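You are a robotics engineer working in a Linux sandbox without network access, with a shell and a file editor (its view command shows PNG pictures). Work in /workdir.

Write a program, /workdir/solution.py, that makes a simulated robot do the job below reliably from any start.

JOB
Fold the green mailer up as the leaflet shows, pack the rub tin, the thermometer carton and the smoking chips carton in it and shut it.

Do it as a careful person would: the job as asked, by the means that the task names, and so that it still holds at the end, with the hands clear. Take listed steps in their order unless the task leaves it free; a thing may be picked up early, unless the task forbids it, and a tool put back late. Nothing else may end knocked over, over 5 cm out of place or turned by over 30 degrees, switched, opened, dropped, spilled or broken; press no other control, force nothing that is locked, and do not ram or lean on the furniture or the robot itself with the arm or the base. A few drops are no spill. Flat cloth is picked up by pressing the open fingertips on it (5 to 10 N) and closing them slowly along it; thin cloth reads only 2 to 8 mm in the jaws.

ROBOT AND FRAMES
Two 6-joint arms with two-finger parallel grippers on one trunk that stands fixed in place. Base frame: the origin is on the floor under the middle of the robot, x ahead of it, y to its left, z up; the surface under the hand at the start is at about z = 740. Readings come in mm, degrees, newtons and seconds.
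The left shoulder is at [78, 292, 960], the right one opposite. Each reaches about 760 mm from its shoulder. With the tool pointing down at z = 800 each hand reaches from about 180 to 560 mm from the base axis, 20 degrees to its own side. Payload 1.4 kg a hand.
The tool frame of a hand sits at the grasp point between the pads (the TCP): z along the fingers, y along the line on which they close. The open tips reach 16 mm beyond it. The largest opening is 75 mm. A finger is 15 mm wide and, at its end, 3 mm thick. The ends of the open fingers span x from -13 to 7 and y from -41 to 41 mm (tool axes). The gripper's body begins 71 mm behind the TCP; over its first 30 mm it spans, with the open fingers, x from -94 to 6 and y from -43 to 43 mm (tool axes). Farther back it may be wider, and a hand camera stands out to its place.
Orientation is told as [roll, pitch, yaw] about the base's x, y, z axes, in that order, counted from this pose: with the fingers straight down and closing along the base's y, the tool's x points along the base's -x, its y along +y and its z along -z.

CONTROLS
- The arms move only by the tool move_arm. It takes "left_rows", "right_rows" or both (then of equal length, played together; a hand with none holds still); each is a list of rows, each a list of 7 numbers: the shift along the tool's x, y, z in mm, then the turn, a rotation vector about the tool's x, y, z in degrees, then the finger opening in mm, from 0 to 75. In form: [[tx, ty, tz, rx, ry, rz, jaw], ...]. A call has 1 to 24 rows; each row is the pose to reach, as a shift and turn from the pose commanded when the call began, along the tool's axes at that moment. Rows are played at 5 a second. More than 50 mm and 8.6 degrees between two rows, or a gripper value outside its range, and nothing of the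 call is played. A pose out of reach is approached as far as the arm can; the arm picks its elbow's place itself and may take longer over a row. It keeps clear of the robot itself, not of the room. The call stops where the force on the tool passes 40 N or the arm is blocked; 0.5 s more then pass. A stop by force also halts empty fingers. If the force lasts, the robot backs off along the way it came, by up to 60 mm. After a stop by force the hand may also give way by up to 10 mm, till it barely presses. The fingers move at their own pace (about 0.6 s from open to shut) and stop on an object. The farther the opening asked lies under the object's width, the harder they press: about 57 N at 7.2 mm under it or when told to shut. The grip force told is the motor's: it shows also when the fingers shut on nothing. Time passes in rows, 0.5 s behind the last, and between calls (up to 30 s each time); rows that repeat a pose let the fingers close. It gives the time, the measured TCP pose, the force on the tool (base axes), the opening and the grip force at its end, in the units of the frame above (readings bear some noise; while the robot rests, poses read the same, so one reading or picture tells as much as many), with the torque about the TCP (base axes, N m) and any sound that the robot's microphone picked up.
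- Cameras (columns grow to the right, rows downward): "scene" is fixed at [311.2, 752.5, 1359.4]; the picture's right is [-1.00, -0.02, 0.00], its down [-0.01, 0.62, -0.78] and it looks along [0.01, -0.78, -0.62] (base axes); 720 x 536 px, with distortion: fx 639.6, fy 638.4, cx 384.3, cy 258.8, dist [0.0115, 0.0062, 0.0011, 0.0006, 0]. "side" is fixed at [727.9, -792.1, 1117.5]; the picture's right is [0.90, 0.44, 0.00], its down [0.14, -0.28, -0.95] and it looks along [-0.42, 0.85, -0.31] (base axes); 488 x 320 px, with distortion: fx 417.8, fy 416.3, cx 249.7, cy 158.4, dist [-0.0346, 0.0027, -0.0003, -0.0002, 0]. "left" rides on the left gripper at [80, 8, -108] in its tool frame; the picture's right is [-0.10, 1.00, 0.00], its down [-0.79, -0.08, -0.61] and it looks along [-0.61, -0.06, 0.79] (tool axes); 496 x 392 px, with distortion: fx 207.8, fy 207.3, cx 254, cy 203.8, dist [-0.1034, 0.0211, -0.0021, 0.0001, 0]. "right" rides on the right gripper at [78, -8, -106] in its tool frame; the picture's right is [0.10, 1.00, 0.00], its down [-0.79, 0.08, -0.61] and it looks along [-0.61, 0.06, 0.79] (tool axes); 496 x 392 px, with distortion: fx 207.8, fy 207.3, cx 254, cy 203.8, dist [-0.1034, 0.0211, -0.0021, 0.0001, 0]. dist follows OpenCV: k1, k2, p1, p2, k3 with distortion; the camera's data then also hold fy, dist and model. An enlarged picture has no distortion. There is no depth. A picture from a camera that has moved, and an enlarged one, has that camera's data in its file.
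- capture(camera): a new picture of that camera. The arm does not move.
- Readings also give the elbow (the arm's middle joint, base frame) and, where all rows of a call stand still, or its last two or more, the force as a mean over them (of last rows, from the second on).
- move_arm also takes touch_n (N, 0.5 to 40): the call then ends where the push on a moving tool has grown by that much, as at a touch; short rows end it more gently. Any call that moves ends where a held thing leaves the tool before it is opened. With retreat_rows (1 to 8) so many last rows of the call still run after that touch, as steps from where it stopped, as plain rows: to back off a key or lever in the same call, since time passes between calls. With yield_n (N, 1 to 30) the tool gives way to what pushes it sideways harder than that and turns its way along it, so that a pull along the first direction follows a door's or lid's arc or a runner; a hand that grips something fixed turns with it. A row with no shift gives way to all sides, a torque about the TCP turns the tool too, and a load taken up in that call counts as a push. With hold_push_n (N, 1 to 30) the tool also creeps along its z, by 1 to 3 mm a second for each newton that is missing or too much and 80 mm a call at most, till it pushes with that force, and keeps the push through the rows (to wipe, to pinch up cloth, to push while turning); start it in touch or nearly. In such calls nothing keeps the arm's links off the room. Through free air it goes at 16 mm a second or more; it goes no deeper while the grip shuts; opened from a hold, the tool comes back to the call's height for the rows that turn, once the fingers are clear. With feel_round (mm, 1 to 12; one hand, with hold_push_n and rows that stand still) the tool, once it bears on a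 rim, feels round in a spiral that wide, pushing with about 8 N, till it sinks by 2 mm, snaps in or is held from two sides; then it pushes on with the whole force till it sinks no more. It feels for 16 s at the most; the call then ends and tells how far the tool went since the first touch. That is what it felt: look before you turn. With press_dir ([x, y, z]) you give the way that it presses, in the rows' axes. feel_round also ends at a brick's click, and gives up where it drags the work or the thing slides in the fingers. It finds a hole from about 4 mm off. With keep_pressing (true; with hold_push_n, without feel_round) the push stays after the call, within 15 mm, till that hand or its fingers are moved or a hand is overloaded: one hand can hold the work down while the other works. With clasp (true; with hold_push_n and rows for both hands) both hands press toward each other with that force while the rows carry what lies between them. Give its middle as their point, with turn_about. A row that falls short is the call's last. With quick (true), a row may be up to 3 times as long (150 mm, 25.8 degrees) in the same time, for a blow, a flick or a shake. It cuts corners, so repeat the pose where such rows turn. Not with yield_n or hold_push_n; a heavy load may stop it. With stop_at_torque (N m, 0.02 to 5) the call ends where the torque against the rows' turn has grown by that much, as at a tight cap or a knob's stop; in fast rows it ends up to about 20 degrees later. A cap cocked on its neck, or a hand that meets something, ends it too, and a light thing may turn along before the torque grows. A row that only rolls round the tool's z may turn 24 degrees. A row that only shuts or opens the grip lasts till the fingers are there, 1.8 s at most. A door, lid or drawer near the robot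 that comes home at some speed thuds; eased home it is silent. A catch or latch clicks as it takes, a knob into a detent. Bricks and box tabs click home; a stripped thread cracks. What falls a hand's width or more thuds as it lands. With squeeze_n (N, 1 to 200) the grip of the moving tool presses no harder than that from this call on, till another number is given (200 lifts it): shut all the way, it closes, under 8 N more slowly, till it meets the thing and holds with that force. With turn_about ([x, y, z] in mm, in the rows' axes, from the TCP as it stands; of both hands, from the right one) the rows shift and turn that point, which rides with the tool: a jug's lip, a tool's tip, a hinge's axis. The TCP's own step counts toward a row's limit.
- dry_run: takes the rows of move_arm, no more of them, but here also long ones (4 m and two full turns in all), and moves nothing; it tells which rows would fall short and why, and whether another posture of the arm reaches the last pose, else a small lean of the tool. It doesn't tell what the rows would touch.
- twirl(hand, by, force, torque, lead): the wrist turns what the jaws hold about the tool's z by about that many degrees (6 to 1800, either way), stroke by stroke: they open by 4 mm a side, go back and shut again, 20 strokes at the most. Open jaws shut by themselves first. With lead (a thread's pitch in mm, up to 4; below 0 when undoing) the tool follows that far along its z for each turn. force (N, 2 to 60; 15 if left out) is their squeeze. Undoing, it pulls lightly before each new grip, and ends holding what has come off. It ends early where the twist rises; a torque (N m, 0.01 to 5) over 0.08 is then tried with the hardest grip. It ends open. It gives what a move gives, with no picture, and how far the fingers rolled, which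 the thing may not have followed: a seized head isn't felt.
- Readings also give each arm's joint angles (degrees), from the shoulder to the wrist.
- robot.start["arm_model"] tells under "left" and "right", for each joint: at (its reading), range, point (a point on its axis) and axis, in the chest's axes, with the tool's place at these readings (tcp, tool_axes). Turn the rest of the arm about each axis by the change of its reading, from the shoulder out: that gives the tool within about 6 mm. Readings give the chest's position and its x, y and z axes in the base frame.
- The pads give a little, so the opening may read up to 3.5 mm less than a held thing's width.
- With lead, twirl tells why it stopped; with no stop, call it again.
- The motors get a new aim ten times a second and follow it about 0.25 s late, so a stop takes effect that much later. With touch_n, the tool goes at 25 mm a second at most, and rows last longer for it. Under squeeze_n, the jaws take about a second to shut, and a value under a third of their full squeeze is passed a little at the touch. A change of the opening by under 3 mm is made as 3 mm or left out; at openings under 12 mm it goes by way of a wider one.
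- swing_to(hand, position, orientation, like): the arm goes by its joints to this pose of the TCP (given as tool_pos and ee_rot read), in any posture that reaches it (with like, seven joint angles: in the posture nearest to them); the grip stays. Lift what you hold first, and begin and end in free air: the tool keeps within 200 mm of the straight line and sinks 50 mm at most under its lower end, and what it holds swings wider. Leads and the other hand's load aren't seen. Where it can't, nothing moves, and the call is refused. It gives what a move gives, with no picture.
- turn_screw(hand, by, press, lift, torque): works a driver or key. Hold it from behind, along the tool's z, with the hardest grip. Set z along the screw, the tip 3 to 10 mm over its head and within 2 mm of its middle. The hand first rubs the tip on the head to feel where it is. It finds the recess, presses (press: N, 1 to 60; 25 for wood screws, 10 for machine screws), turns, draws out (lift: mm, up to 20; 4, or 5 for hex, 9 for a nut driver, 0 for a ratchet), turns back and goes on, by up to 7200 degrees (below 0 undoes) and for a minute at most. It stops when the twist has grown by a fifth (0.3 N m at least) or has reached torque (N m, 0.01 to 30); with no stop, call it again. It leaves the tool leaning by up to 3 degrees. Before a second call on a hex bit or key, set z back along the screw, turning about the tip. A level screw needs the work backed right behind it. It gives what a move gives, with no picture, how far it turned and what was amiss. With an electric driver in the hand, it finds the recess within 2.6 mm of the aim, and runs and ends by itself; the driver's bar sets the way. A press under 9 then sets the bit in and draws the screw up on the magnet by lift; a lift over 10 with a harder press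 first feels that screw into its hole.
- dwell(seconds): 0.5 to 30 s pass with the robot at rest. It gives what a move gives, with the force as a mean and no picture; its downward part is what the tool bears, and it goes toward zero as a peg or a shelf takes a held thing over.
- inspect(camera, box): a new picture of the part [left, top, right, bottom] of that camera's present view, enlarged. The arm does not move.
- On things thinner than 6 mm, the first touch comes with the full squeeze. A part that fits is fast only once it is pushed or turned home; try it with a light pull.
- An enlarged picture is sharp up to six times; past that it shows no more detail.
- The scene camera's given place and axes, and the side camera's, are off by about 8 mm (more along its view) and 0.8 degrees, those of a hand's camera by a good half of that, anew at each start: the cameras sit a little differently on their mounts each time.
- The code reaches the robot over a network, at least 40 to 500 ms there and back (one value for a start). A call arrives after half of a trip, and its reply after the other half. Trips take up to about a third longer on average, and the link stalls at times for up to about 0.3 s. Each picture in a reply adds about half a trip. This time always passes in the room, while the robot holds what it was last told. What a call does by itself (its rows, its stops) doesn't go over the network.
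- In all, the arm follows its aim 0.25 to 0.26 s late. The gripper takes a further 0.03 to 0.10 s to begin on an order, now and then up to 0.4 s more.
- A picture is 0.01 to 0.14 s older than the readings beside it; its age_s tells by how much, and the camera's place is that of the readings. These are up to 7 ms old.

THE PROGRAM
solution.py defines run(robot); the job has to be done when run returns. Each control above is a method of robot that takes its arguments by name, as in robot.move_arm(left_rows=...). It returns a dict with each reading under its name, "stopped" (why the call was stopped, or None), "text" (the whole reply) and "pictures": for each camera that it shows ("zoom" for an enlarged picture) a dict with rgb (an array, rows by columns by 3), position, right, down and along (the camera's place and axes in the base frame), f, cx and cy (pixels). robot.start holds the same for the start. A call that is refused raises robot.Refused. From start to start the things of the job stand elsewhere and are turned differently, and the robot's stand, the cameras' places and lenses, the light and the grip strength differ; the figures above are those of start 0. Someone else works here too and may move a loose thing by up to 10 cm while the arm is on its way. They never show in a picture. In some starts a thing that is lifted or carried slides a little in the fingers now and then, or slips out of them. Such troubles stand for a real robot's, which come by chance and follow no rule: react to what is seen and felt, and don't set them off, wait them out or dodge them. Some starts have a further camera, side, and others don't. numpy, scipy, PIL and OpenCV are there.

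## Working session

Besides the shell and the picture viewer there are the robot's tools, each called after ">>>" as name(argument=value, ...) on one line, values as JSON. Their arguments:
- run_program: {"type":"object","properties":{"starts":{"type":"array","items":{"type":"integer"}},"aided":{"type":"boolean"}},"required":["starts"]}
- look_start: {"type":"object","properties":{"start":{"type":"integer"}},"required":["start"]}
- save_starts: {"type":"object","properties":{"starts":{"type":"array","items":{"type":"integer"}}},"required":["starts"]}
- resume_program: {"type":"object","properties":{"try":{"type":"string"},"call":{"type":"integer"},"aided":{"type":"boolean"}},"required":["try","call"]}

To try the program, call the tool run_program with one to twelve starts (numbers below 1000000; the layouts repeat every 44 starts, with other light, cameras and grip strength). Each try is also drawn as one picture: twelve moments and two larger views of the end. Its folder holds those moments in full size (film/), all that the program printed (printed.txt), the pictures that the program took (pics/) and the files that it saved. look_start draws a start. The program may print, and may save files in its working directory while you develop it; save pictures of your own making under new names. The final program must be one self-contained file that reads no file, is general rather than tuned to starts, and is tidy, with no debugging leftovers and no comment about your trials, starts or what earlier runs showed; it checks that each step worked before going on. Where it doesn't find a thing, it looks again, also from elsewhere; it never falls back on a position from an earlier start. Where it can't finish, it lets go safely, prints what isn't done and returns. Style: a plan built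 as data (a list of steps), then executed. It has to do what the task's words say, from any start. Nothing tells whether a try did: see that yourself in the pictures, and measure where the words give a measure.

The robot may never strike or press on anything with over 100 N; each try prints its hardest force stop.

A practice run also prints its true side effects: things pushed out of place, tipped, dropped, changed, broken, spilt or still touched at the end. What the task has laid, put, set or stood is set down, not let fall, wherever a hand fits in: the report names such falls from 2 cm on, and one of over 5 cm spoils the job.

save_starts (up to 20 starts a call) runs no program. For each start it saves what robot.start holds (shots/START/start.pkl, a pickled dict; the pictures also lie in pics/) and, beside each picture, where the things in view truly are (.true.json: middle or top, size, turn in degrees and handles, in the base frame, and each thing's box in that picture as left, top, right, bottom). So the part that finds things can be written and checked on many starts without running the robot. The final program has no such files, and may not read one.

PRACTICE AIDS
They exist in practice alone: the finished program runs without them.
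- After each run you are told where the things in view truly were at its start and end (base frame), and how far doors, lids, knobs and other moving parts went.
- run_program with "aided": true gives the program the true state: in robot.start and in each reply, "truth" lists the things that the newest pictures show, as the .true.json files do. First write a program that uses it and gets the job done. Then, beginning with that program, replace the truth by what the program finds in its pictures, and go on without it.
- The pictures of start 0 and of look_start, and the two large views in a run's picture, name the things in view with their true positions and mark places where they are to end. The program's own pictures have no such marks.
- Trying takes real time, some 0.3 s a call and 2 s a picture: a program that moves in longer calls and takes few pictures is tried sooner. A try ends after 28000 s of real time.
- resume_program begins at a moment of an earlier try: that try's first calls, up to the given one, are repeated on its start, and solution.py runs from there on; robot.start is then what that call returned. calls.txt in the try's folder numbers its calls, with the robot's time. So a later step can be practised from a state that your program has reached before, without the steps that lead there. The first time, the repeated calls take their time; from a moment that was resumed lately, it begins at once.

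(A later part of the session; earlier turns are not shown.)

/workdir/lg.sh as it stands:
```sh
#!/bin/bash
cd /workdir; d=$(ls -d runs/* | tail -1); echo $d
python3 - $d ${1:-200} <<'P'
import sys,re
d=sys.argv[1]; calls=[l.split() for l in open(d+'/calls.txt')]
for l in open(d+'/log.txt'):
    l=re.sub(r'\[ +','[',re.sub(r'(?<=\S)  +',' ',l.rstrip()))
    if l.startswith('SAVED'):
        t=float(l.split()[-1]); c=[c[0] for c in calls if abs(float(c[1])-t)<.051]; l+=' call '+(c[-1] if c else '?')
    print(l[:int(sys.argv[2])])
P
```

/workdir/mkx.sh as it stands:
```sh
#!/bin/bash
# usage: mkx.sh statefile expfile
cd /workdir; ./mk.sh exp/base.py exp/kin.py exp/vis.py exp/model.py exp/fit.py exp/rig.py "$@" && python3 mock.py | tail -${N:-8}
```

```bash
cd /workdir && cat exp/kin.py exp/model.py exp/vis.py exp/fit.py exp/cal.py exp/base.py
```

```text
SG={'left':1,'right':-1}
LIM=np.array([[-148,173],[-88,118],[2,175],[-88,88],[2,178],[-118,118]],float)
def chain(h):
    s=SG[h]
    pts=np.array([[60,300*s,919],[80,300*s,960],[80,300*s,1224],[325,300*s,1284],[325,300*s,1210],[325,300*s,1210]],float)
    axs=np.array([[0,0,-s],[0,1,0],[0,1,0],[0,1,0],[s,0,0],[0,0,s]],float)
    return pts,axs
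Q0=np.array([0,0,90,0,90,0.]); Q0[3]=90
def rotm(a,deg):
    t=np.radians(deg); K=np.array([[0,-a[2],a[1]],[a[2],0,-a[0]],[-a[1],a[0],0]])
    return np.eye(3)+np.sin(t)*K+(1-np.cos(t))*K@K
def fk(h,q,frames=False):
    pts,axs=chain(h); T=np.eye(4); F=[]
    for p,a,d in zip(pts,axs,np.array(q)-Q0):
        F.append((T[:3,:3]@p+T[:3,3],T[:3,:3]@a))
        R=rotm(a,d); T=T@pose(p-R@p,R)
    T=T@pose([281,300*SG[h],1043.7],R0)
    return (T,F) if frames else T
def ik(h,T):
    s=SG[h]; R=T[:3,:3]; W=T[:3,3]+R@np.array([-44,0,-166.3])
    v=W[:2]-[60,300*s]; az=np.arctan2(v[1],v[0]); u=np.array([np.cos(az),np.sin(az),0]); n=np.array([-u[1],u[0],0])
    z=R[:,2]; d=np.array([z@u,z[2]]); d/=np.linalg.norm(d)
    J=np.array([np.hypot(*v)-20,W[2]-960])-74*d
    L1,L2=264,np.hypot(245,60); D=np.linalg.norm(J)
    c=(L1*L1+D*D-L2*L2)/(2*L1*D)
    if abs(c)>1: return None
    a1=np.arctan2(J[1],J[0])+np.arccos(c); E=L1*np.array([np.cos(a1),np.sin(a1)])
    a2=np.arctan2(*(J-E)[::-1])-np.arctan2(60,245)
    q2=90-np.degrees(a1); q3=90-np.degrees(a2)-q2
    q4=np.degrees(a2)-np.degrees(np.arctan2(d[1],d[0])); q4=(q4+180)%360-180
    q5=90+s*np.degrees(np.arcsin(z@n))
    q=np.array([-s*np.degrees(az),q2,q3,q4,q5,0.])
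    Rr=fk(h,q)[:3,:3].T@R
    q[5]=-s*np.degrees(np.arctan2(Rr[1,0],Rr[0,0]))
    return q
def margin(h,T):
    q=ik(h,T)
    return -99 if q is None else float(min((q-LIM[:,0]).min(),(LIM[:,1]-q).min()))
def joints(r,h): return np.array(r[h+'_joint angles'])[[0,1,3,4,5,6]]
def _mir(P): return [(-x,y) for x,y in P[::-1]]
def _sym(P): return P+_mir(P)
# name: parent, hinge point, outward direction, outline in the flat blank
PANELS={'base':(None,None,None,_sym([(93.2,-51.5),(93.2,51.5)])),
 'fw':('base',(0,-51.5),(0,-1),_sym([(90,-123),(90,-51.5)])),
 'bw':('base',(0,51.5),(0,1),_sym([(90,51.5),(90,122.5)])),
 'l':('bw',(0,122.5),(0,1),_sym([(82,122.5),(82,222.2)])),
 'tf':('l',(0,222.2),(0,1),_sym([(77.7,222.2),(77.2,268.4),(75.7,276),(71.4,282.7),(65,287),(57.3,288.6)]))}
for _s,_n in ((1,'r'),(-1,'l')):
    for _k,_par,_x,_P in (('fe','fw',90,[(90,-121.3),(112.6,-119.6),(137.5,-105.5),(137.5,-59),(133.8,-55.1),(90,-55.1)]),
      ('be','bw',90,[(90,55.1),(133.8,55.1),(137.5,59),(137.5,105.5),(112.6,119.6),(90,121.3)]),
      ('lw','l',82,[(82,125.2),(96.7,128.4),(110.4,134.8),(127.8,148.7),(144.2,168.8),(144.2,194.8),(82,217.3)]),
      ('ow','base',93.2,[(93.2,-53),(164.3,-53),(164.3,53),(93.2,53)]),
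      ('wt',_n+'ow',164.3,[(164.3,-49.2),(171.2,-49),(171.2,49),(164.3,49.2)]),
      ('iw',_n+'wt',171.2,[(171.2,-49),(240.5,-45.9),(240.5,45.9),(171.2,49)])):
        PANELS[_n+_k]=(_par,(_s*_x,0),(_s,0),_P if _s>0 else _mir(_P))
def frames(ang):
    F={'base':np.eye(4)}
    for n,(par,p,u,_) in PANELS.items():
        if par:
            R=rotm(np.array([u[1],-u[0],0.]),ang.get(n,0)); c=np.array([*p,1.5]); F[n]=F[par]@pose(c-R@c,R)
    return F
from scipy.optimize import least_squares
from scipy.spatial import cKDTree
from scipy import ndimage as ndi
HALF=[(0,-112.6),(4,-113.4),(7.4,-115.6),(9.7,-119),(10.5,-123),(91,-123),(91,-121.3),(112.6,-119.6),(137.5,-105.5),(137.5,-59),(133.8,-55.1),(133.8,-53),(165.4,-53),(165.4,-49.2),(240.5,-45.9),(240.5,45.9),(165.4,49.2),(165.4,53),(133.8,53),(133.8,55.1),(137.5,59),(137.5,105.5),(112.6,119.6),(91,121.3),(91,123.7),(82.8,123.7),(82.8,125.4),(96.7,128.4),(110.4,134.8),(127.8,148.7),(144.2,168.8),(144.2,194.8),(83,217),(83,223.7),(77.8,223.7),(77.2,268.4),(75.7,276),(71.4,282.7),(65,287),(57.3,288.6),(0,288.6)]
OUT=np.array(HALF+[(-x,y) for x,y in HALF[-2:0:-1]],float)
def dense(poly,step):
    P=[];N=[]
    for a,b in zip(poly,np.roll(poly,-1,0)):
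        L=np.linalg.norm(b-a); k=max(1,int(round(L/step))); t=(b-a)/L
        for i in range(k): P.append(a+(b-a)*(i+.5)/k); N.append([t[1],-t[0]])
    return np.array(P),np.array(N)
def camK(p):
    return np.array([[p['f'],0,p['cx']],[0,p.get('fy',p['f']),p['cy']],[0,0,1.]]), np.array(p.get('dist',np.zeros(5)),float)
def camT(p):
    u,_,vt=np.linalg.svd(np.stack([p['right'],p['down'],p['along']],1)); return pose(p['position'],u@vt)
def project(p,T,P):
    K,d=camK(p); Q=(np.asarray(P,float).reshape(-1,3)-T[:3,3])@T[:3,:3]
    z=np.maximum(Q[:,2],1); x,y=Q[:,0]/z,Q[:,1]/z; r2=np.minimum(x*x+y*y,4)
    k=1+d[0]*r2+d[1]*r2*r2+d[4]*r2**3
    xd=x*k+2*d[2]*x*y+d[3]*(r2+2*x*x); yd=y*k+d[2]*(r2+2*y*y)+2*d[3]*x*y
    return np.stack([K[0,0]*xd+K[0,2],K[1,1]*yd+K[1,2]],1)
def rays(p,uv):
    K,d=camK(p)
    x=cv2.undistortPointsIter(np.asarray(uv,float).reshape(-1,1,2),K,d,None,None,(3,30,1e-9)).reshape(-1,2)
    return np.c_[x,np.ones(len(x))]
def greenness(rgb):
    f=cv2.GaussianBlur(rgb.astype(np.float32),(0,0),0.7)
    return (f[...,1]-0.75*f[...,0]-0.25*f[...,2])/(f.sum(2)/3+20)
def twist(x): return pose(x[:3],Rot.from_rotvec(np.radians(x[3:6])).as_matrix())
def edge_points(p):
    g=greenness(p['rgb']); m=(g>0.2).astype(np.uint8)
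    cs,_=cv2.findContours(m,cv2.RETR_EXTERNAL,cv2.CHAIN_APPROX_NONE)
    cs=[c[:,0] for c in cs if cv2.contourArea(c)>1500]
    if not cs: return np.zeros((0,2)),np.zeros((0,2))
    uv=np.vstack(cs).astype(float); H,W=m.shape
    uv=uv[(uv[:,0]>3)&(uv[:,1]>3)&(uv[:,0]<W-4)&(uv[:,1]<H-4)]
    sm=cv2.GaussianBlur(m.astype(np.float32),(0,0),2); gy,gx=np.gradient(sm)
    at=lambda im,q: ndi.map_coordinates(im,[q[...,1],q[...,0]],order=1,mode='nearest')
    n=-np.stack([at(gx,uv),at(gy,uv)],1); n/=np.linalg.norm(n,axis=1,keepdims=True)+1e-9
    f=p['rgb'].astype(np.float32); lin=f[...,1]-0.75*f[...,0]-0.25*f[...,2]; lum=f.mean(2)
    ts=np.arange(-3,3.01,.5); q=uv[:,None]+ts[None,:,None]*n[:,None]
    pr=at(lin,q); hi=pr[:,:2].mean(1); lo=pr[:,-2:].mean(1)
    fr=np.clip((pr-lo[:,None])/np.maximum(hi-lo,1)[:,None],0,1)
    off=-3.25+0.5*fr.sum(1)
    ok=(at(lum,uv+5*n)>0.62*at(lum,uv-4*n))&(hi-lo>6)
    return (uv+off[:,None]*n)[ok],n[ok]
OP,ON=dense(OUT,1.0); OT=cKDTree(OP)
def fit_cam(p,T0,scales=(40,20,8,3,1.2,0.7)):
    uv,n=edge_points(p); d=rays(p,uv); d2=rays(p,uv+n); T=T0.copy()
    def hit(T,d):
        w=d@T[:3,:3].T; t=(3-T[2,3])/np.minimum(w[:,2],-1e-3); return T[:2,3]+w[:,:2]*t[:,None],t
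    for s in scales:
        for it in range(4):
            P,t=hit(T,d); nn=hit(T,d2)[0]-P
            tg=np.c_[-n[:,1],n[:,0]]; tt=hit(T,rays(p,uv+tg))[0]-P; nrm=np.c_[tt[:,1],-tt[:,0]]; nrm*=np.sign((nrm*nn).sum(1))[:,None]; nrm/=np.linalg.norm(nrm,axis=1,keepdims=True)+1e-9
            dd,ii=cKDTree(np.c_[OP,ON*s]).query(np.c_[P,nrm*s])
            mmpx=np.maximum(np.abs((nn*nrm).sum(1)),1e-3)
            ok=(t<700)&((nrm*ON[ii]).sum(1)>0.6)&(np.linalg.norm(P-OP[ii],axis=1)<3*s*np.maximum(mmpx,1)+1)
            if ok.sum()<30: return T,0,None
            def res(x):
                Q,_=hit(T@twist(x),d[ok]); return ((Q-OP[ii[ok]])*ON[ii[ok]]).sum(1)/mmpx[ok]
            r0=res(np.zeros(6)); J=np.stack([(res(np.eye(6)[k]*1e-3)-r0)/1e-3 for k in range(6)],1)
            w=1/(1+(r0/s)**2); A=J.T@(J*w[:,None]); 
            x=-np.linalg.solve(A+np.diag([1,1,1,9,9,9])*s*s*0.02,J.T@(w*r0)); T=T@twist(x)
    inl=np.abs(r0)<1.0
    return T,int(inl.sum()),dict(A=A,rms=float(np.std(r0[inl])),n=len(uv),uv=uv,P=hit(T,d[ok])[0],ii=ii[ok],r=r0,mmpx=mmpx[ok])
NAMES=list(PANELS); HINGES=NAMES[1:]
def lineage(n): return [] if n=='base' else [n]+lineage(PANELS[n][0])
MOVES=np.array([[j in lineage(n) for j in HINGES] for n in NAMES])
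def _samples():
    P=[];N=[];K=[]
    for k,n in enumerate(NAMES):
        p,nn=dense(np.array(PANELS[n][3],float),3.0); P+=list(p);N+=list(nn);K+=[k]*len(p)
    return np.array(P),np.array(N),np.array(K)
EP,EN,EK=_samples()
def at(im,q): return ndi.map_coordinates(im,[q[...,1],q[...,0]],order=1,mode='nearest')
class View:
    def __init__(s,p,T,pivot=None,slack=(2.5,.8)):
        s.p=p; s.T=T; s.pivot=T[:3,3] if pivot is None else pivot; s.slack=slack
        f=cv2.GaussianBlur(p['rgb'].astype(np.float32),(0,0),0.7); s.lin=f[...,1]-0.75*f[...,0]-0.25*f[...,2]
        s.g=np.clip((s.lin/(f.mean(2)+20)-.1)/.2,0,1); s.lum=f.mean(2)
        s.gy,s.gx=np.gradient(cv2.GaussianBlur(s.g,(0,0),1.2))
def covered(C,P,Fs):
    """Whether the rays from C through the points P meet a panel."""
    hit=np.zeros(len(P),bool)
    for n,F in Fs.items():
        c=(C-F[:3,3])@F[:3,:3]; d=(P-C)@F[:3,:3]; A=np.array(PANELS[n][3],float); D=np.roll(A,-1,0)-A
        t=((3. if c[2]>1.5 else 0.)-c[2])/np.where(np.abs(d[:,2])<1e-6,1e-6,d[:,2]); Q=c[:2]+d[:,:2]*t[:,None]
        hit|=(t>0)&(D[:,0]*(Q[:,None,1]-A[:,1])-D[:,1]*(Q[:,None,0]-A[:,0])>=0).all(1)
    return hit
def silhouette(v,T,Fs):
    """Points of the model's outline as the camera at T (box frame) sees it: place, panel, pixel, outward normal."""
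    M=np.array([Fs[n] for n in NAMES])[EK]; R=M[:,:3,:3]; C=T[:3,3]
    h=((C-M[:,:3,3])*R[:,:,2]).sum(1)-1.5
    P=np.einsum('nij,nj->ni',R,np.c_[EP,np.where(h>0,3.,0.)])+M[:,:3,3]
    N=np.einsum('nij,nj->ni',R[:,:,:2],EN); Q=(P-C)@T[:3,:3]; u=project(v.p,T,P); H,W=v.g.shape; dist=np.linalg.norm(Q,axis=1)
    ok=(Q[:,2]>15)&(np.hypot(Q[:,0],Q[:,1])<1.7*Q[:,2])&(u[:,0]>3)&(u[:,1]>3)&(u[:,0]<W-4)&(u[:,1]<H-4)&(np.abs(h)>.1*dist)
    P,N,R,u,dist,k=P[ok],N[ok],R[ok],u[ok],dist[ok],EK[ok]
    tg=np.cross(R[:,:,2],N); m=np.cross(tg,P-C); m/=np.linalg.norm(m,axis=1)[:,None]; m*=np.sign((m*N).sum(1))[:,None]
    px=(dist/v.p['f'])[:,None]; ok=~covered(C,P+m*px*1.5,Fs)&~covered(C,P+m*px*4,Fs)
    P,k,u,tg,m=P[ok],k[ok],u[ok],tg[ok],m[ok]
    t=project(v.p,T,P+tg)-u; size=np.linalg.norm(t,axis=1); n=np.c_[t[:,1],-t[:,0]]/size[:,None]; n*=np.sign((n*(project(v.p,T,P+m)-u)).sum(1))[:,None]
    return P,k,u,n,np.clip(size,.2,1.5)
def match(v,u,n,reach):
    """Distance along each normal to the nearest edge of the green card that runs the same way."""
    ts=np.arange(-reach,reach+.1,1.); q=u[:,None]+ts[None,:,None]*n[:,None]; H,W=v.g.shape
    gx,gy=at(v.gx,q),at(v.gy,q); d=-(gx*n[:,:1]+gy*n[:,1:]); g=at(v.g,q)
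    cross=(g[:,:-1]>=.5)&(g[:,1:]<.5)&(d[:,1:]>.07)&(d[:,1:]>.85*np.hypot(gx,gy)[:,1:])&(q[:,1:].min(2)>2)&(q[:,1:,0]<W-3)&(q[:,1:,1]<H-3)
    i=np.where(cross,np.abs(ts[:-1]+.5),1e3).argmin(1); ok=cross.any(1); t=ts[i]+.5
    pr=at(v.lin,u[:,None]+(t[:,None]+np.arange(-3,3.01,.5))[...,None]*n[:,None]); hi=pr[:,:2].mean(1); lo=pr[:,-2:].mean(1)
    return t-3.25+.5*np.clip((pr-lo[:,None])/np.maximum(hi-lo,1)[:,None],0,1).sum(1),ok&(hi-lo>3)
def fit_model(views,B,ang,free={},slack=(8,3),scales=(12,6,3,1.5,.8)):
    """Fits the mailer's place, the hinges in free (name: spread) and the small errors of the cameras' places."""
    js=[HINGES.index(n) for n in free]; na=3+len(js); x=np.zeros(na+6*len(views))
    sig=np.r_[slack[0],slack[0],slack[1],list(free.values()),[t for v in views for t in np.repeat(v.slack,3)]]
    def unpack():
        A=dict(ang); A.update({n:ang.get(n,0)+x[3+i] for i,n in enumerate(free)}); Ds=[]
        for i,v in enumerate(views):
            D=twist(x[na+6*i:na+6*i+6]); D[:3,3]+=v.pivot-D[:3,:3]@v.pivot; Ds.append(D)
        return B@twist([x[0],x[1],0,0,0,x[2]]),A,Ds
    for sc in scales:
        for it in range(3):
            Bn,A,Ds=unpack(); Fs=frames(A); iB=np.linalg.inv(Bn); Hs=np.diag(1/sig**2); g=-x/sig**2; good=np.zeros(len(NAMES)); seen=np.zeros(len(NAMES))
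            for i,(v,D) in enumerate(zip(views,Ds)):
                T=iB@D@v.T; P,k,u,n,w=silhouette(v,T,Fs)
                if len(P)<5: continue
                r,ok=match(v,u,n,int(2.5*sc+2)); hit=ok&(np.abs(r)<1.3)
                good+=np.bincount(k,hit,len(NAMES)); seen+=np.bincount(k,None,len(NAMES))
                P,k,u,n,w,r=P[ok],k[ok],u[ok],n[ok],w[ok],r[ok]
                G=np.stack([((project(v.p,T,P+e*.1)-u)*n).sum(1)/.1 for e in np.eye(3)],1); J=np.zeros((len(P),len(x))); rad=np.pi/180
                J[:,:2]=G[:,:2]; J[:,2]=np.cross(P,G)[:,2]*rad
                for c,j in enumerate(js):
                    par,p,d,_=PANELS[HINGES[j]]; F=Fs[par]
                    J[:,3+c]=MOVES[k,j]*(np.cross(P-(F@[*p,1.5,1])[:3],G)@(F[:3,:3]@[d[1],-d[0],0]))*rad
                Gw=G@Bn[:3,:3].T; J[:,na+6*i:na+6*i+3]=-Gw; J[:,na+6*i+3:na+6*i+6]=-np.cross(P@Bn[:3,:3].T+Bn[:3,3]-v.pivot,Gw)*rad
                w=w/(1+(r/sc)**2)**2/(2*max(sc/2,.8))**2; Hs+=J.T@(J*w[:,None]); g+=J.T@(w*r)
            x+=np.linalg.solve(Hs,g)
    Bn,A,Ds=unpack(); sd=np.sqrt(np.diag(np.linalg.inv(Hs)))
    return dict(B=Bn,ang=A,D=Ds,good=dict(zip(NAMES,good)),seen=dict(zip(NAMES,seen)),n=int(good.sum()),of=int(seen.sum()),sd=dict(zip(free,sd[3:na])),sdB=sd[:3],cost=float((x**2/sig**2).sum()))
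LOG=open('log.txt','a')
def log(*a): print(*a,file=LOG,flush=True)
TIP=np.array([0.5,0,16.])
def things(r):
    th=r.get('truth',[]); th=th['things'] if isinstance(th,dict) else th
    return {t['name']:t for t in th}
def tips_px(p,X,g):
    out=[]
    for sy in (-1,1):
        u=project(p,X,[6,38.5*sy,16])[0]
        x0,y0=int(u[0])-25,int(u[1])-25
        w=cv2.resize(g[y0:y0+65,x0:x0+51],None,fx=4,fy=4,interpolation=cv2.INTER_CUBIC)
        thr=0.5*(np.percentile(w[-60:],10)+np.percentile(w[:60],50))
        lab,n=ndi.label(w<thr); ids,c=np.unique(lab[-1][lab[-1]>0],return_counts=True)
        m=lab==ids[c.argmax()]; ys,xs=np.nonzero(m); t=ys.min()
        out.append([x0+(xs[ys<t+6].mean()+.5)/4-.5,y0+t/4-.5])
    return np.array(out)
def hand(p,az,tilt,xaz,pt=TIP):
    """tool z leans by tilt toward azimuth az; before leaning, tool -x points to azimuth xaz."""
    R=rot([-np.sin(np.radians(az)),np.cos(np.radians(az)),0],-tilt)@rot('z',xaz)@R0
    return pose(np.array(p,float)-R@np.array(pt,float),R)
class Rig(Bot):
    def __init__(s,robot,state=None):
        super().__init__(robot); s.off={h:np.zeros(6) for h in SG}; s.n=0
        if state: s.__dict__.update({k:(dict((h,np.array(x)) for h,x in v.items()) if isinstance(v,dict) else np.array(v)) for k,v in state.items()}); s.jaw={h:float(v) for h,v in s.jaw.items()}
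        else: s.X={h:np.linalg.inv(read_pose(robot.start,h))@camT(robot.start['pictures'][h]) for h in SG}
    def save(s,name):
        st={k:({h:np.array(x).tolist() for h,x in v.items()} if isinstance(v,dict) else v.tolist()) for k,v in s.__dict__.items() if k in('off','X','B','cmd','jaw','G','B0')}
        open(name+'.state','w').write('STATE='+repr(st)+'\n'); log('SAVED',name,'t',s.last.get('time'))
    def true(s,h): return fk(h,joints(s.last,h)+s.off[h])
    def aim(s,h,T,F=None,pt=TIP):
        q=ik(h,T)
        if q is None: raise RuntimeError(f'{h} out of reach {T[:3,3]}')
        if F is not None:
            P=T[:3,3]+T[:3,:3]@pt
            q=q+np.degrees(np.array([np.cross(a,P-p)@F/1000 for p,a in fk(h,q,True)[1]])/[75,75,75,12,10,9])
        q=q-s.off[h]
        if (q<LIM[:,0]+1).any() or (q>LIM[:,1]-1).any(): raise RuntimeError(f'{h} limit {T[:3,3]} {q}')
        return fk(h,q)
    def want(s,h): return fk(h,ik(h,s.cmd[h])+s.off[h])
    def to(s,left=None,right=None,frame=None,**kw):
        F=s.B if frame is None else frame
        a={h:[s.aim(h,F@T) if not isinstance(T,tuple) else s.aim(h,F@T[0],F[:3,:3]@np.array(T[1],float),*T[2:]) for T in (w if isinstance(w,list) else [w])] for h,w in (('left',left),('right',right)) if w is not None}
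        r=s.go(**a,**kw)
        if 'out of reach' in r['text']: print([l for l in r['text'].split('\n') if 'reach' in l])
        return r
    def rel(s,h,pt=TIP):
        T=np.linalg.inv(s.B)@s.true(h); W=np.linalg.inv(s.B)@s.want(h); F=np.array(s.last.get(h+'_mean force',s.last[h+'_wrist_force']))@s.B[:3,:3]
        p=T[:3,3]+T[:3,:3]@pt
        return f"{h[0]} tip {p} e {p-(W[:3,3]+W[:3,:3]@pt)} F {F} w {s.last[h+'_width']}"
    def seen(s,h,pt=TIP):
        p=s.r.capture(camera=h)['pictures'][h]
        T,n,info=fit_cam(p,np.linalg.inv(s.B)@s.true(h)@s.X[h],scales=(8,3,1.2,.7)); T=T@np.linalg.inv(s.X[h])
        return T[:3,3]+T[:3,:3]@pt,n
    def ang(s,tag='',cam='scene',box=None):
        r=s.r.capture(camera=cam) if box is None else s.r.inspect(camera=cam,box=list(box))
        th=things(r); o=[]
        for n,t in th.items():
            if n=='green mailer': o.insert(0,f"M{[int(v) for v in t['centre']]} y{t['yaw']:.0f} t{t['tilt']}")
            elif 'now' in t and abs(t['now'])>0.5: o.append(''.join(w[0] for w in n.split()[2:])+f"={t['now']:.0f}")
        return tag+' '+' '.join(o)
    def zoom(s,P,cam='scene',half=110):
        p=s.r.start['pictures'][cam] if 'pictures' in s.r.start and cam in s.r.start['pictures'] else s.pics[cam]
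        u=project(p,camT(p),(s.B@np.r_[P,1])[:3])[0]; H,W=p['rgb'].shape[:2]; hh=half*H/W
        x=np.clip(u[0],half,W-half); y=np.clip(u[1],hh,H-hh)
        return [int(x-half),int(y-hh),int(x+half),int(y+hh)]
    def calibrate(s,B0):
        s.B=B0; views=[]; c=B0[:3,3]; gs={h:[] for h in SG}
        for k,(dx,dy,z,tilt,daz,dr) in enumerate([(20,130,170,15,0,0),(0,100,110,30,-45,-30),(10,90,100,25,45,40),(-10,120,70,10,0,0)]):
            a={}
            for h,sg in SG.items():
                p=np.array([c[0]+dx,c[1]+sg*dy,740+z]); az=np.degrees(np.arctan2(p[1]-300*sg,p[0]-60))
                for extra in range(0,40,3):
                    T=hand(p,az+daz*sg*(1-extra/60),tilt+extra,az+dr*sg)
                    if margin(h,T)>6: break
                a[h]=T
            s.to(**a,frame=np.eye(4),hold=3,step=45,turn=8,jaw=75)
            for h in SG:
                p=s.r.capture(camera=h)['pictures'][h]; q=joints(s.last,h)
                T,n,info=fit_cam(p,np.linalg.inv(B0)@fk(h,q+[0,-2,1,-2,0,0])@s.X[h]); gs[h].append(p['rgb'].astype(np.float32).max(2))
                log('view',h,n,info and info['n'])
                if n>300: views.append((h,q,T))
        tp={h:tips_px(p,s.X[h],np.max(gs[h],0)) for h in SG}
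        def res(x):
            B=B0@twist([x[0],x[1],0,0,0,x[2]]); R=[]
            for i,h in enumerate(SG):
                o=x[3+12*i:9+12*i]; m=x[9+12*i:15+12*i]; X=s.X[h]@twist(m)
                R+=[*((o-[0,-2,1,-2,0,0])/[.5,1,1.5,1.5,1,2]),*(m[:3]/4),*(m[3:]/.45)]
                R+=list(((project(p,X,[[6.3,-39.1,16],[6.3,39.1,16]])-tp[h])/.4).ravel())
                for hh,q,T in views:
                    if hh==h:
                        E=np.linalg.inv(fk(h,q+o))@B@T@np.linalg.inv(X); R+=[*(E[:3,3]/.9),*(rv(E[:3,:3])/.3)]
            return np.array(R)
        f=least_squares(res,np.zeros(27),loss='soft_l1'); x=f.x
        s.B=B0@twist([x[0],x[1],0,0,0,x[2]])
        for i,h in enumerate(SG): s.off[h]=x[3+12*i:9+12*i]; s.X[h]=s.X[h]@twist(x[9+12*i:15+12*i])
        log('cal',x,'rms',np.std(f.fun),np.abs(f.fun).max())
def truthB(r):
    m=things(r)['green mailer']; return pose([*m['centre'][:2],740],rot('z',m['yaw']))
import numpy as np, pickle, time, cv2
from scipy.spatial.transform import Rotation as Rot
np.set_printoptions(precision=1,suppress=True,linewidth=200)
R0=np.diag([-1.,1,-1])
def pose(p,R):
    T=np.eye(4); T[:3,:3]=R; T[:3,3]=p; return T
def rot(ax,deg):
    v={'x':(1,0,0),'y':(0,1,0),'z':(0,0,1)}[ax] if isinstance(ax,str) else np.array(ax)/np.linalg.norm(ax)
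    return Rot.from_rotvec(np.array(v,float)*np.radians(deg)).as_matrix()
def rpy(r,p,y): return rot('z',y)@rot('y',p)@rot('x',r)@R0
def read_pose(r,s): return pose(r[s+'_tool_pos'],rpy(*r[s+'_ee_rot']))
def rv(R): return np.degrees(Rot.from_matrix(R).as_rotvec())
def interp(A,B,t):
    return pose(A[:3,3]*(1-t)+B[:3,3]*t, A[:3,:3]@Rot.from_rotvec(np.radians(rv(A[:3,:3].T@B[:3,:3]))*t).as_matrix())
class Bot:
    def __init__(s,robot):
        s.r=robot; s.last=robot.start; s.log=[]
        s.cmd={h:read_pose(robot.start,h) for h in ('left','right')}
        s.jaw={h:(0 if robot.start[h+'_width']<1 else min(75,robot.start[h+'_width'])) for h in ('left','right')}
    def meas(s,h): return read_pose(s.last,h)
    def rows(s,paths,**kw):
        n=len(next(iter(paths.values())))
        for i in range(0,n,24):
            a={}
            for h,p in paths.items():
                inv=np.linalg.inv(s.cmd[h])
                a[h+'_rows']=[[*map(float,(inv@T)[:3,3]),*map(float,rv((inv@T)[:3,:3])),float(j)] for T,j in p[i:i+24]]
            s.last=s.r.move_arm(**a,**kw)
            if s.last['stopped']:
                print('STOP',s.last['stopped'])
                for h in paths: s.cmd[h]=s.meas(h); s.jaw[h]=paths[h][i:i+24][-1][1]
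                return s.last
            for h,p in paths.items(): s.cmd[h],s.jaw[h]=p[i:i+24][-1]
        return s.last
    def path(s,h,way,step=30,turn=7,jaw=None,n=None):
        out=[]; A=s.cmd[h]; j=s.jaw[h] if jaw is None else jaw
        for B in way:
            k=n or max(1,int(np.ceil(max(np.linalg.norm(A[:3,3]-B[:3,3])/step,np.linalg.norm(rv(A[:3,:3].T@B[:3,:3]))/turn))))
            out+=[(interp(A,B,(i+1)/k),j) for i in range(k)]; A=B
        return out
    def go(s,left=None,right=None,step=30,turn=7,jaw=None,hold=0,**kw):
        ps={h:s.path(h,w if isinstance(w,list) else [w],step,turn,jaw) for h,w in (('left',left),('right',right)) if w is not None}
        n=max(map(len,ps.values()))+hold
        for h in ps: ps[h]+= [ps[h][-1]]*(n-len(ps[h]))
        return s.rows(ps,**kw)
    def show(s,h,tag=''):
        M=s.meas(h); C=s.cmd[h]
        print(tag,h,'t',s.last['time'],'pos',M[:3,3],'err',M[:3,3]-C[:3,3],rv(M[:3,:3]@C[:3,:3].T),'F',s.last.get(h+'_mean force',s.last[h+'_wrist_force']),'q',s.last[h+'_joint angles'],'w',s.last[h+'_width'])
    def angles(s,r=None,tag=''):
        r=r or s.last
        th=r.get('truth',[]); th=th['things'] if isinstance(th,dict) else th
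        o=[]
        for t in th:
            if t['name']=='green mailer': o.insert(0,f"M{t['centre']} y{t['yaw']} t{t['tilt']}")
            elif 'now' in t and abs(t['now'])>0.5: o.append(f"{t['name'][13:]}={t['now']}")
        print(tag,'; '.join(o))
    def snap(s,cam,tag='',box=None):
        r=s.r.capture(camera=cam) if box is None else s.r.inspect(camera=cam,box=list(box))
        s.angles(r,tag); return r
def strip(r): return {k:v for k,v in r.items() if k not in('pictures',)}
```

```bash
cd /workdir && ./mkx.sh runs/034_start16/sider.state exp/e23.py; python3 loc.py sider exp/e23.py 2>&1 | cut -c1-220
```

```text
mock ok
clamp r 92,-26,46 e 2,-2,0 F 1,-2,22 w10 fw=90 bw=88 rfe=90 rbe=90 row=89 rwt=90 riw=89 lfe=88 lbe=87 x=392 y=12 yaw=-90 {Lmid-|lfe:8 Lmid+|lfe:9 Ltip-|lbe:14 Lmid-|lbe:9 Ltip+|lbe:10 Lmid+|lbe:11 Lroot+|llw:.6}
tipped tilt=8
4 l -86,-3,127 e 2,-3,0 F -2,1,0 w40 lfe=90 lbe=90 low=90 lwt=6 liw=5 tilt=1
7 l -50,-3,51 e -6,-3,-3 F -3,-1,4 w49 lwt=91 liw=29 x=394
   >> sound: click l
10 l -88,-1,27 e -2,-1,8 F -3,-3,11 w14 liw=91
l -94,2,32 e -2,-1,9 F -2,-3,7 w15  {Lroot-|l:.5}
lwt=89 liw=89 x=391 {Lroot-|l:1}
SAVED box 50 
grasp l -48,59,213 e 0,-1,1 F 0,1,1 w3  {Ltip-|tf:14 Lmid-|tf:11 Ltip+|tf:12 Lmid+|tf:11}
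bent l -49,32,181 e -1,-1,1 F -2,-2,3 w3 bw=85 l=-4 tf=85 {Ltip-|tf:16 Lmid-|tf:11 Ltip+|tf:12 Lmid+|tf:13}
rest l=-0 tf=42 x=389 {Ltip-|tf:16 Lmid-|tf:11 Ltip+|tf:12 Lmid+|tf:13}
pushed l -35,29,149 e -3,9,8 F -1,-2,5 w-0 l=-3 tf=133 {Ltip-|tf:4 Ltip+|tf:5}
tuck l=1 tf=73 {Ltip+|tf:4 Ltip-|tf:1}
wing l -88,43,119 e -1,1,0 F -6,1,0 w58 bw=91 llw=87 x=384 y=15 {Ltip-|llw:7}
wing l -64,45,121 e -6,5,3 F -6,1,1 w40 l=-1 llw=133 {Ltip-|llw:4}
wing l -47,52,120 e -7,2,2 F -4,-2,2 w12 tf=70 llw=166 x=390 y=13 {Ltip-|llw:7 Lmid+|l:4}
wing llw=92 {Lmid+|l:2 Ltip-|llw:4}
SAVED wl 95 fw=88 rwt=89 x=387 y=17 yaw=-92 {Rroot+|tf:.7}
wing r 90,51,119 e 4,8,0 F 4,1,0 w58 l=5 tf=65 rlw=83 lwt=91 x=395 y=13 {Lroot-|tf:2 Rtip+|rlw:5}
wing r 65,56,122 e 8,14,4 F 5,1,2 w40 fw=86 l=2 rlw=116 x=401 y=16 yaw=-89 tilt=3 {Rtip+|rlw:4}
wing r 53,71,124 e 13,19,6 F 7,0,3 w13 l=0 rlw=148 x=407 y=20 yaw=-86 {Rtip+|rlw:9 Rtip-|l:14}
wing rlw=81 x=399 y=15 yaw=-91 tilt=0 {Rtip-|l:12 Rtip+|rlw:9}
SAVED wr 130 lwt=89 x=392 y=13
fork 1 r -3,27,170 e 0,-11,2 F -1,2,4 w45 l=9 tf=94 {Rtip+|tf:3}
fork 2 r -3,0,150 e 0,-15,1 F -1,1,5 w39 l=25 tf=100 {Rtip+|tf:4 bw|rwt:.7 bw|lwt:.7 rlw|rwt:1 riw|rlw:1}
fork 3 r -4,-4,140 e -1,-3,9 F 0,1,7 w38 tf=111 {bw|rwt:1 bw|lwt:1 Rtip+|tf:4 rlw|rwt:3 riw|rlw:6 Rtip-|l:3}
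fork 4 r -6,-4,131 e -3,9,17 F 1,1,9 w39 tf=124 x=390 {bw|rwt:1 bw|lwt:1 Rtip-|l:7 Rtip+|tf:8 rlw|rwt:2 riw|rlw:9}
fork 5 r -6,0,126 e -3,22,29 F 2,3,11 w41 tf=138 y=15 {bw|rwt:2 bw|lwt:1 Rtip-|l:8 Rtip+|tf:5 rlw|rwt:4 riw|rlw:18}
shut 66 3 r -8,-16,117 e -5,26,29 F 1,5,9 w75 tf=63 rlw=83 {bw|rwt:3 bw|lwt:2 Rtip-|l:15 Rtip+|tf:7 rlw|rwt:3 riw|rlw:19}
shut 78 4 r -11,-16,113 e -7,32,39 F 2,3,13 w75 x=388 y=17 {bw|rwt:2 bw|lwt:2 Rtip-|l:10 rlw|rwt:2 riw|rlw:18}
shut 88 6 r -14,-16,108 e -10,35,46 F 3,0,17 w75 tf=68 rwt=90 x=385 y=19 {bw|rwt:3 bw|lwt:3 Rtip-|l:10 rlw|rwt:3 riw|rlw:18 Rmid-|l:14 Rplate|tf:1}
shut 90 12 r -14,-18,101 e -10,33,41 F 3,1,23 w75 l=27 tf=72 x=383 {bw|rwt:3 bw|lwt:3 Rmid-|l:17 Rplate|tf:1 rlw|rwt:3 riw|rlw:29 bw|liw:.4 bw|riw:.2}
shut 90 22 r -10,-20,91 e -6,31,32 F 3,4,31 w75 tf=76 yaw=-93 {bw|rwt:3 bw|lwt:3 bw|liw:.4 Rmid-|l:24 Rplate|tf:.10 rlw|rwt:2 riw|rlw:55 bw|riw:.2}
shut 90 0 r -13,-14,105 e -9,36,45 F 4,1,10 w75 tf=79 x=378 y=17 yaw=-96 {bw|rwt:2 bw|lwt:2 Rmid-|l:24 riw|rlw:55 Rplate|tf:1 Rtip-|l:.9}
l=11 tf=75 rwt=89 x=370 y=14 tilt=12 {bw|rwt:2 bw|lwt:2 Rtip-|l:4 Rmid-|l:9 Rplate|tf:2 riw|rlw:14}
real 37 sim 155
```

>>> resume_program(try="034_start16", call=206, aided=true)

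```text
start 16: the program ran to its end; ended at 480 s after 109 calls; force stops 0; side effects: none; picture: runs/035_start16/film.png
truly, at the start (base frame, mm): green mailer middle [384.0, 6.0, 741.0], turned -92.0 degrees; rub tin middle [377.0, 312.0, 748.0], turned 58.0 degrees; green mailer inside top [388.0, 6.0, 743.0], turned -92.0 degrees; thermometer carton middle [599.0, -280.0, 748.0], turned 98.0 degrees; smoking chips carton middle [612.0, 310.0, 748.0], turned -140.0 degrees; green mailer left wall top middle [391.0, 174.0, 741.0], turned to -0.0 degrees (shut 90.0, open 0.0); green mailer left outer wall middle [389.0, 135.0, 741.0], turned to -0.0 degrees (shut 90.0, open 0.0); green mailer left inner wall middle [393.0, 212.0, 741.0], turned to -0.0 degrees (shut 90.0, open 0.0); green mailer left front ear middle [303.0, 123.0, 741.0], turned to -0.0 degrees (shut 90.0, open 0.0); green mailer right front ear middle [294.0, -103.0, 741.0], turned to -0.0 degrees (shut 90.0, open 0.0); green mailer left back ear middle [474.0, 116.0, 741.0], turned to 0.0 degrees (shut 90.0, open 0.0); green mailer front wall middle [297.0, 10.0, 741.0], turned to 0.0 degrees (shut 90.0, open 0.0); green mailer right outer wall middle [379.0, -122.0, 741.0], turned to -0.0 degrees (shut 90.0, open 0.0); green mailer right wall top middle [377.0, -161.0, 741.0], turned to -0.0 degrees (shut 90.0, open 0.0); green mailer back wall middle [471.0, 3.0, 741.0], turned to -0.0 degrees (shut 90.0, open 0.0); green mailer right inner wall middle [376.0, -199.0, 741.0], turned to -0.0 degrees (shut 90.0, open 0.0)
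truly, at the end (base frame, mm): green mailer middle [469.0, -25.0, 741.0], turned -83.0 degrees; rub tin middle [377.0, 312.0, 748.0], turned 58.0 degrees; green mailer inside top [473.0, -25.0, 743.0], turned -83.0 degrees; thermometer carton middle [599.0, -280.0, 748.0], turned 98.0 degrees; smoking chips carton middle [612.0, 310.0, 748.0], turned -140.0 degrees; green mailer front wall middle [417.0, -31.0, 777.0], turned to 88.7 degrees (shut 90.0, open 0.0); green mailer left front ear middle [429.0, 61.0, 776.0], turned to 87.7 degrees (shut 90.0, open 0.0); green mailer left lid wing middle [509.0, 88.0, 862.0], turned to -0.2 degrees (shut 90.0, open 0.0); green mailer lid middle [521.0, -19.0, 862.0], turned to 0.3 degrees (shut 90.0, open 0.0); green mailer left back ear middle [487.0, 69.0, 776.0], turned to 84.6 degrees (shut 90.0, open 0.0); green mailer right front ear middle [450.0, -118.0, 776.0], turned to 89.5 degrees (shut 90.0, open 0.0); green mailer right wall top middle [479.0, -115.0, 813.0], turned to 81.8 degrees (shut 90.0, open 0.0); green mailer tuck flap middle [522.0, -19.0, 944.0], turned to 0.0 degrees (shut 90.0, open 0.0); green mailer left outer wall middle [454.0, 103.0, 742.0], turned to 0.0 degrees (shut 90.0, open 0.0); green mailer right inner wall middle [479.0, -111.0, 779.0], turned to 97.6 degrees (shut 90.0, open 0.0); green mailer back wall middle [520.0, -19.0, 777.0], turned to 89.3 degrees (shut 90.0, open 0.0)
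truly, parts that move: green mailer left wall top turns from 90 (shut) to 0 (open) degrees: -0 at the start, -0.3 to 2 on the way, 0.4 at the end; green mailer left outer wall turns from 90 (shut) to 0 (open) degrees: -0 at the start, -2.8 to 7.5 on the way, 0 at the end; green mailer left inner wall turns from 90 (shut) to 0 (open) degrees: -0 at the start, -0 to 1.7 on the way, 0.6 at the end; green mailer left front ear turns from 90 (shut) to 0 (open) degrees: -0 at the start, -38.2 to 165.3 on the way, 87.7 at the end; green mailer right front ear turns from 90 (shut) to 0 (open) degrees: -0 at the start, -38.2 to 165.5 on the way, 89.5 at the end; green mailer left back ear turns from 90 (shut) to 0 (open) degrees: 0 at the start, -28.7 to 164.2 on the way, 84.6 at the end; green mailer front wall turns from 90 (shut) to 0 (open) degrees: 0 at the start, 0 to 150.8 on the way, 88.7 at the end; green mailer right outer wall turns from 90 (shut) to 0 (open) degrees: -0 at the start, -0 to 90.3 on the way, 89.7 at the end
```

```bash
cd /workdir && ./lg.sh 230
```

```text
runs/035_start16
  look ('right',) 6 531 dB [-0.1 -1.6] -0.1 fw=88~3 bw=88~3 l=-0~3 [0. 0.3 0.7] | M[465, -16, 741] y-85 t0 rwt=82 rfe=89 row=90 riw=98 rbe=90 fw=88 lfe=86
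STOP ["right hand out of reach, approached as far as the arm can: row 13 (row 13: the arm would meet the robot's body; short by 3.0 mm and 1.0 degrees)"]
clamp r 120,-68,8 e 30,-44,-38 F 0,0,2 w0 M[465, -16, 741] y-85 t0 rfe=89 fw=88 row=90 riw=98 rwt=82 rbe=90 lfe=86 bw=89
tipped M[465, -16, 741] y-85 t0 rfe=89 fw=88 riw=98 row=90 rwt=82 rbe=90 bw=89 lfe=86
STOP ["right hand out of reach, approached as far as the arm can: row 11 (row 11: the arm would meet the robot's body; short by 4.0 mm and 1.0 degrees)"]
4 l -72,22,192 e 17,22,66 F -1,1,0 w40 M[465, -16, 741] y-85 t0 rfe=89 fw=88 riw=98 row=90 lfe=86 rwt=82 lbe=85 rbe=90
7 l -30,40,112 e 14,40,58 F -2,-2,0 w49 M[465, -16, 741] y-85 t0 lfe=86 lbe=85 fw=88 rfe=89 bw=89 riw=98
10 l -66,49,77 e 20,49,58 F -1,0,2 w13 M[465, -16, 741] y-85 t0 lfe=86 lbe=85 fw=88 rfe=89 bw=89 riw=98
l -71,57,90 e 21,54,67 F 1,1,-1 w0 M[465, -16, 741] y-85 t0 lfe=86 lbe=85 fw=88 rfe=89 bw=89 riw=98
M[468, -25, 741] y-84 t0 fw=89 rfe=90 riw=98 row=90 rwt=82 rbe=90 lfe=88 bw=89
SAVED box t 361.7 call 234
  look ('left', 'scene') 50 780 dB [-2.5 -3.2] 0.8 l=1~2 bw=89~2 tf=1~2 [0.4 0.6 -0.1] [0. -0.8 -1.2] | M[468, -25, 741] y-84 t0 fw=89 rfe=90 riw=98 row=90 rwt=82 rbe=90 lfe=88 bw=89
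grasp l -50,62,296 e -2,2,84 F -1,-1,-1 w0 M[468, -25, 741] y-84 t0 fw=89 rfe=90 riw=98 row=90 rwt=82 rbe=90 lfe=88 bw=89
bent l -45,46,259 e 3,13,79 F -1,0,3 w0 M[468, -25, 741] y-84 t0 fw=89 rfe=90 riw=98 row=90 rwt=82 rbe=90 lfe=88 bw=89
  look ('scene',) 38 454 dB [2. -0.1] 0.3 l=-4~5 tf=42~10 [-5.4 0.3 0. ] | M[468, -25, 741] y-84 t0 fw=89 rfe=90 riw=98 row=90 rwt=82 rbe=90 lfe=88 bw=89
rest M[468, -25, 741] y-84 t0 fw=89 rfe=90 riw=98 row=90 rwt=82 rbe=90 lfe=88 bw=89
pushed l -35,51,213 e -3,30,72 F 0,1,1 w0 M[468, -25, 741] y-84 t0 fw=89 rfe=90 riw=98 row=90 rwt=82 lfe=88 rbe=90 lbe=85
tuck M[468, -25, 741] y-84 t0 fw=89 rfe=90 riw=98 row=90 rwt=82 rbe=90 lfe=88 bw=89
  look ('scene',) 28 435 dB [2.4 -5.2] -0.0 l=-5~5 tf=74~10 [-6.8 14.4 13.5] | M[468, -25, 741] y-84 t0 fw=89 rfe=90 riw=98 row=90 rwt=82 rbe=90 lfe=88 bw=89
wing l -72,62,196 e 14,19,78 F 0,-2,0 w58 M[468, -25, 741] y-84 t0 fw=89 rfe=90 riw=98 row=90 rwt=82 lbe=85 lfe=88 rbe=90
wing l -50,70,203 e 8,28,85 F -1,0,0 w40 M[468, -25, 741] y-84 t0 fw=89 rfe=90 riw=98 row=90 rwt=82 lbe=85 lfe=88 rbe=90
wing l -33,79,204 e 7,27,86 F -1,-1,1 w13 M[468, -25, 741] y-84 t0 fw=89 rfe=90 riw=98 row=90 rwt=82 lbe=85 lfe=88 rbe=90
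wing M[468, -25, 741] y-84 t0 fw=89 rfe=90 riw=98 row=90 rwt=82 rbe=90 lfe=88 lbe=85
SAVED wl t 413.2 call 269
  look ('left',) 6 531 dB [1.9 1.4] -0.1 l=-4~2 tf=74~8 [-0.3 -0.2 0. ] | M[468, -25, 741] y-84 t0 rwt=82 rfe=90 row=90 riw=98 fw=89 rbe=90 lfe=88
wing r 84,35,107 e -2,-9,-11 F 1,1,0 w58 M[469, -25, 741] y-83 t0 rwt=82 rfe=90 riw=98 lfe=88 row=90 fw=89 rbe=90
wing r 61,40,107 e 3,-2,-12 F 1,0,0 w40 M[469, -25, 741] y-83 t0 rwt=82 lfe=88 rfe=90 fw=89 riw=98 row=90 rbe=90
wing r 45,45,104 e 4,-7,-14 F 1,-2,1 w16 M[469, -25, 741] y-83 t0 rwt=82 fw=89 lfe=88 riw=98 rfe=90 row=90 bw=89 rbe=90
wing M[469, -25, 741] y-83 t0 lfe=88 rwt=82 rfe=90 row=90 riw=98 rbe=90 lbe=85
  look ('right', 'scene') 55 928 dB [-11. 2.4] -1.6 l=-3~1 tf=74~10 [0.9 -0.5 0.1] [15.9 -0.3 -0.3] | M[469, -25, 741] y-83 t0 rwt=82 rfe=90 row=90 riw=98 fw=89 rbe=90 lfe=88
SAVED wr t 451.6 call 288
fork 1 r 3,18,143 e 6,-21,-27 F 0,1,1 w44 M[469, -25, 741] y-83 t0 fw=89 lfe=88 rwt=82 lbe=85 bw=89 rfe=90 riw=98
fork 2 r 4,-9,121 e 7,-24,-28 F -2,3,1 w38 M[469, -25, 741] y-83 t0 fw=89 lfe=88 rwt=82 lbe=85 rfe=90 bw=89 riw=98 row=90
fork 3 r 7,-24,102 e 10,-23,-28 F -2,2,0 w38 M[469, -25, 741] y-83 t0 fw=89 lfe=88 rfe=90 rwt=82 lbe=85 bw=89 riw=98 row=90
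fork 4 r 9,-38,83 e 12,-25,-30 F -1,1,0 w38 M[469, -25, 741] y-83 t0 fw=89 lfe=88 rfe=90 lbe=85 rwt=82 riw=98 bw=89 row=90
fork 5 r 10,-45,64 e 13,-23,-32 F -2,1,0 w41 M[469, -25, 741] y-83 t0 fw=89 lfe=88 rfe=90 lbe=85 rwt=82 riw=98 row=90 bw=89
shut 66 3 r 11,-66,57 e 15,-24,-31 F -1,0,-1 w75 M[469, -25, 741] y-83 t0 fw=89 lfe=88 rfe=90 lbe=85 riw=98 rwt=82 row=90 bw=89
shut 78 4 r 13,-76,43 e 17,-28,-31 F 0,0,0 w75 M[469, -25, 741] y-83 t0 fw=89 lfe=88 rfe=90 riw=98 lbe=85 rwt=82 row=90 bw=89
shut 88 6 r 20,-86,24 e 24,-35,-38 F 1,-1,0 w75 M[469, -25, 741] y-83 t0 fw=89 lfe=88 rfe=90 riw=98 row=90 rwt=82 lbe=85 bw=89
shut 90 12 r 23,-91,20 e 26,-40,-40 F 0,2,10 w75 M[469, -25, 741] y-83 t0 fw=89 lfe=88 rfe=90 riw=98 row=90 rwt=82 lbe=85 bw=89
shut 90 22 r 29,-94,16 e 32,-43,-44 F 0,4,20 w74 M[469, -25, 741] y-83 t0 fw=89 lfe=88 rfe=90 riw=98 row=90 rwt=82 lbe=85 bw=89
shut 90 0 r 4,-63,43 e 8,-12,-16 F 0,-1,-1 w75 M[469, -25, 741] y-83 t0 fw=89 lfe=88 rfe=90 lbe=85 riw=98 rwt=82 row=90 bw=89
M[469, -25, 741] y-83 t0 fw=89 lfe=88 lbe=85 rfe=90 rwt=82 riw=98 bw=89
```

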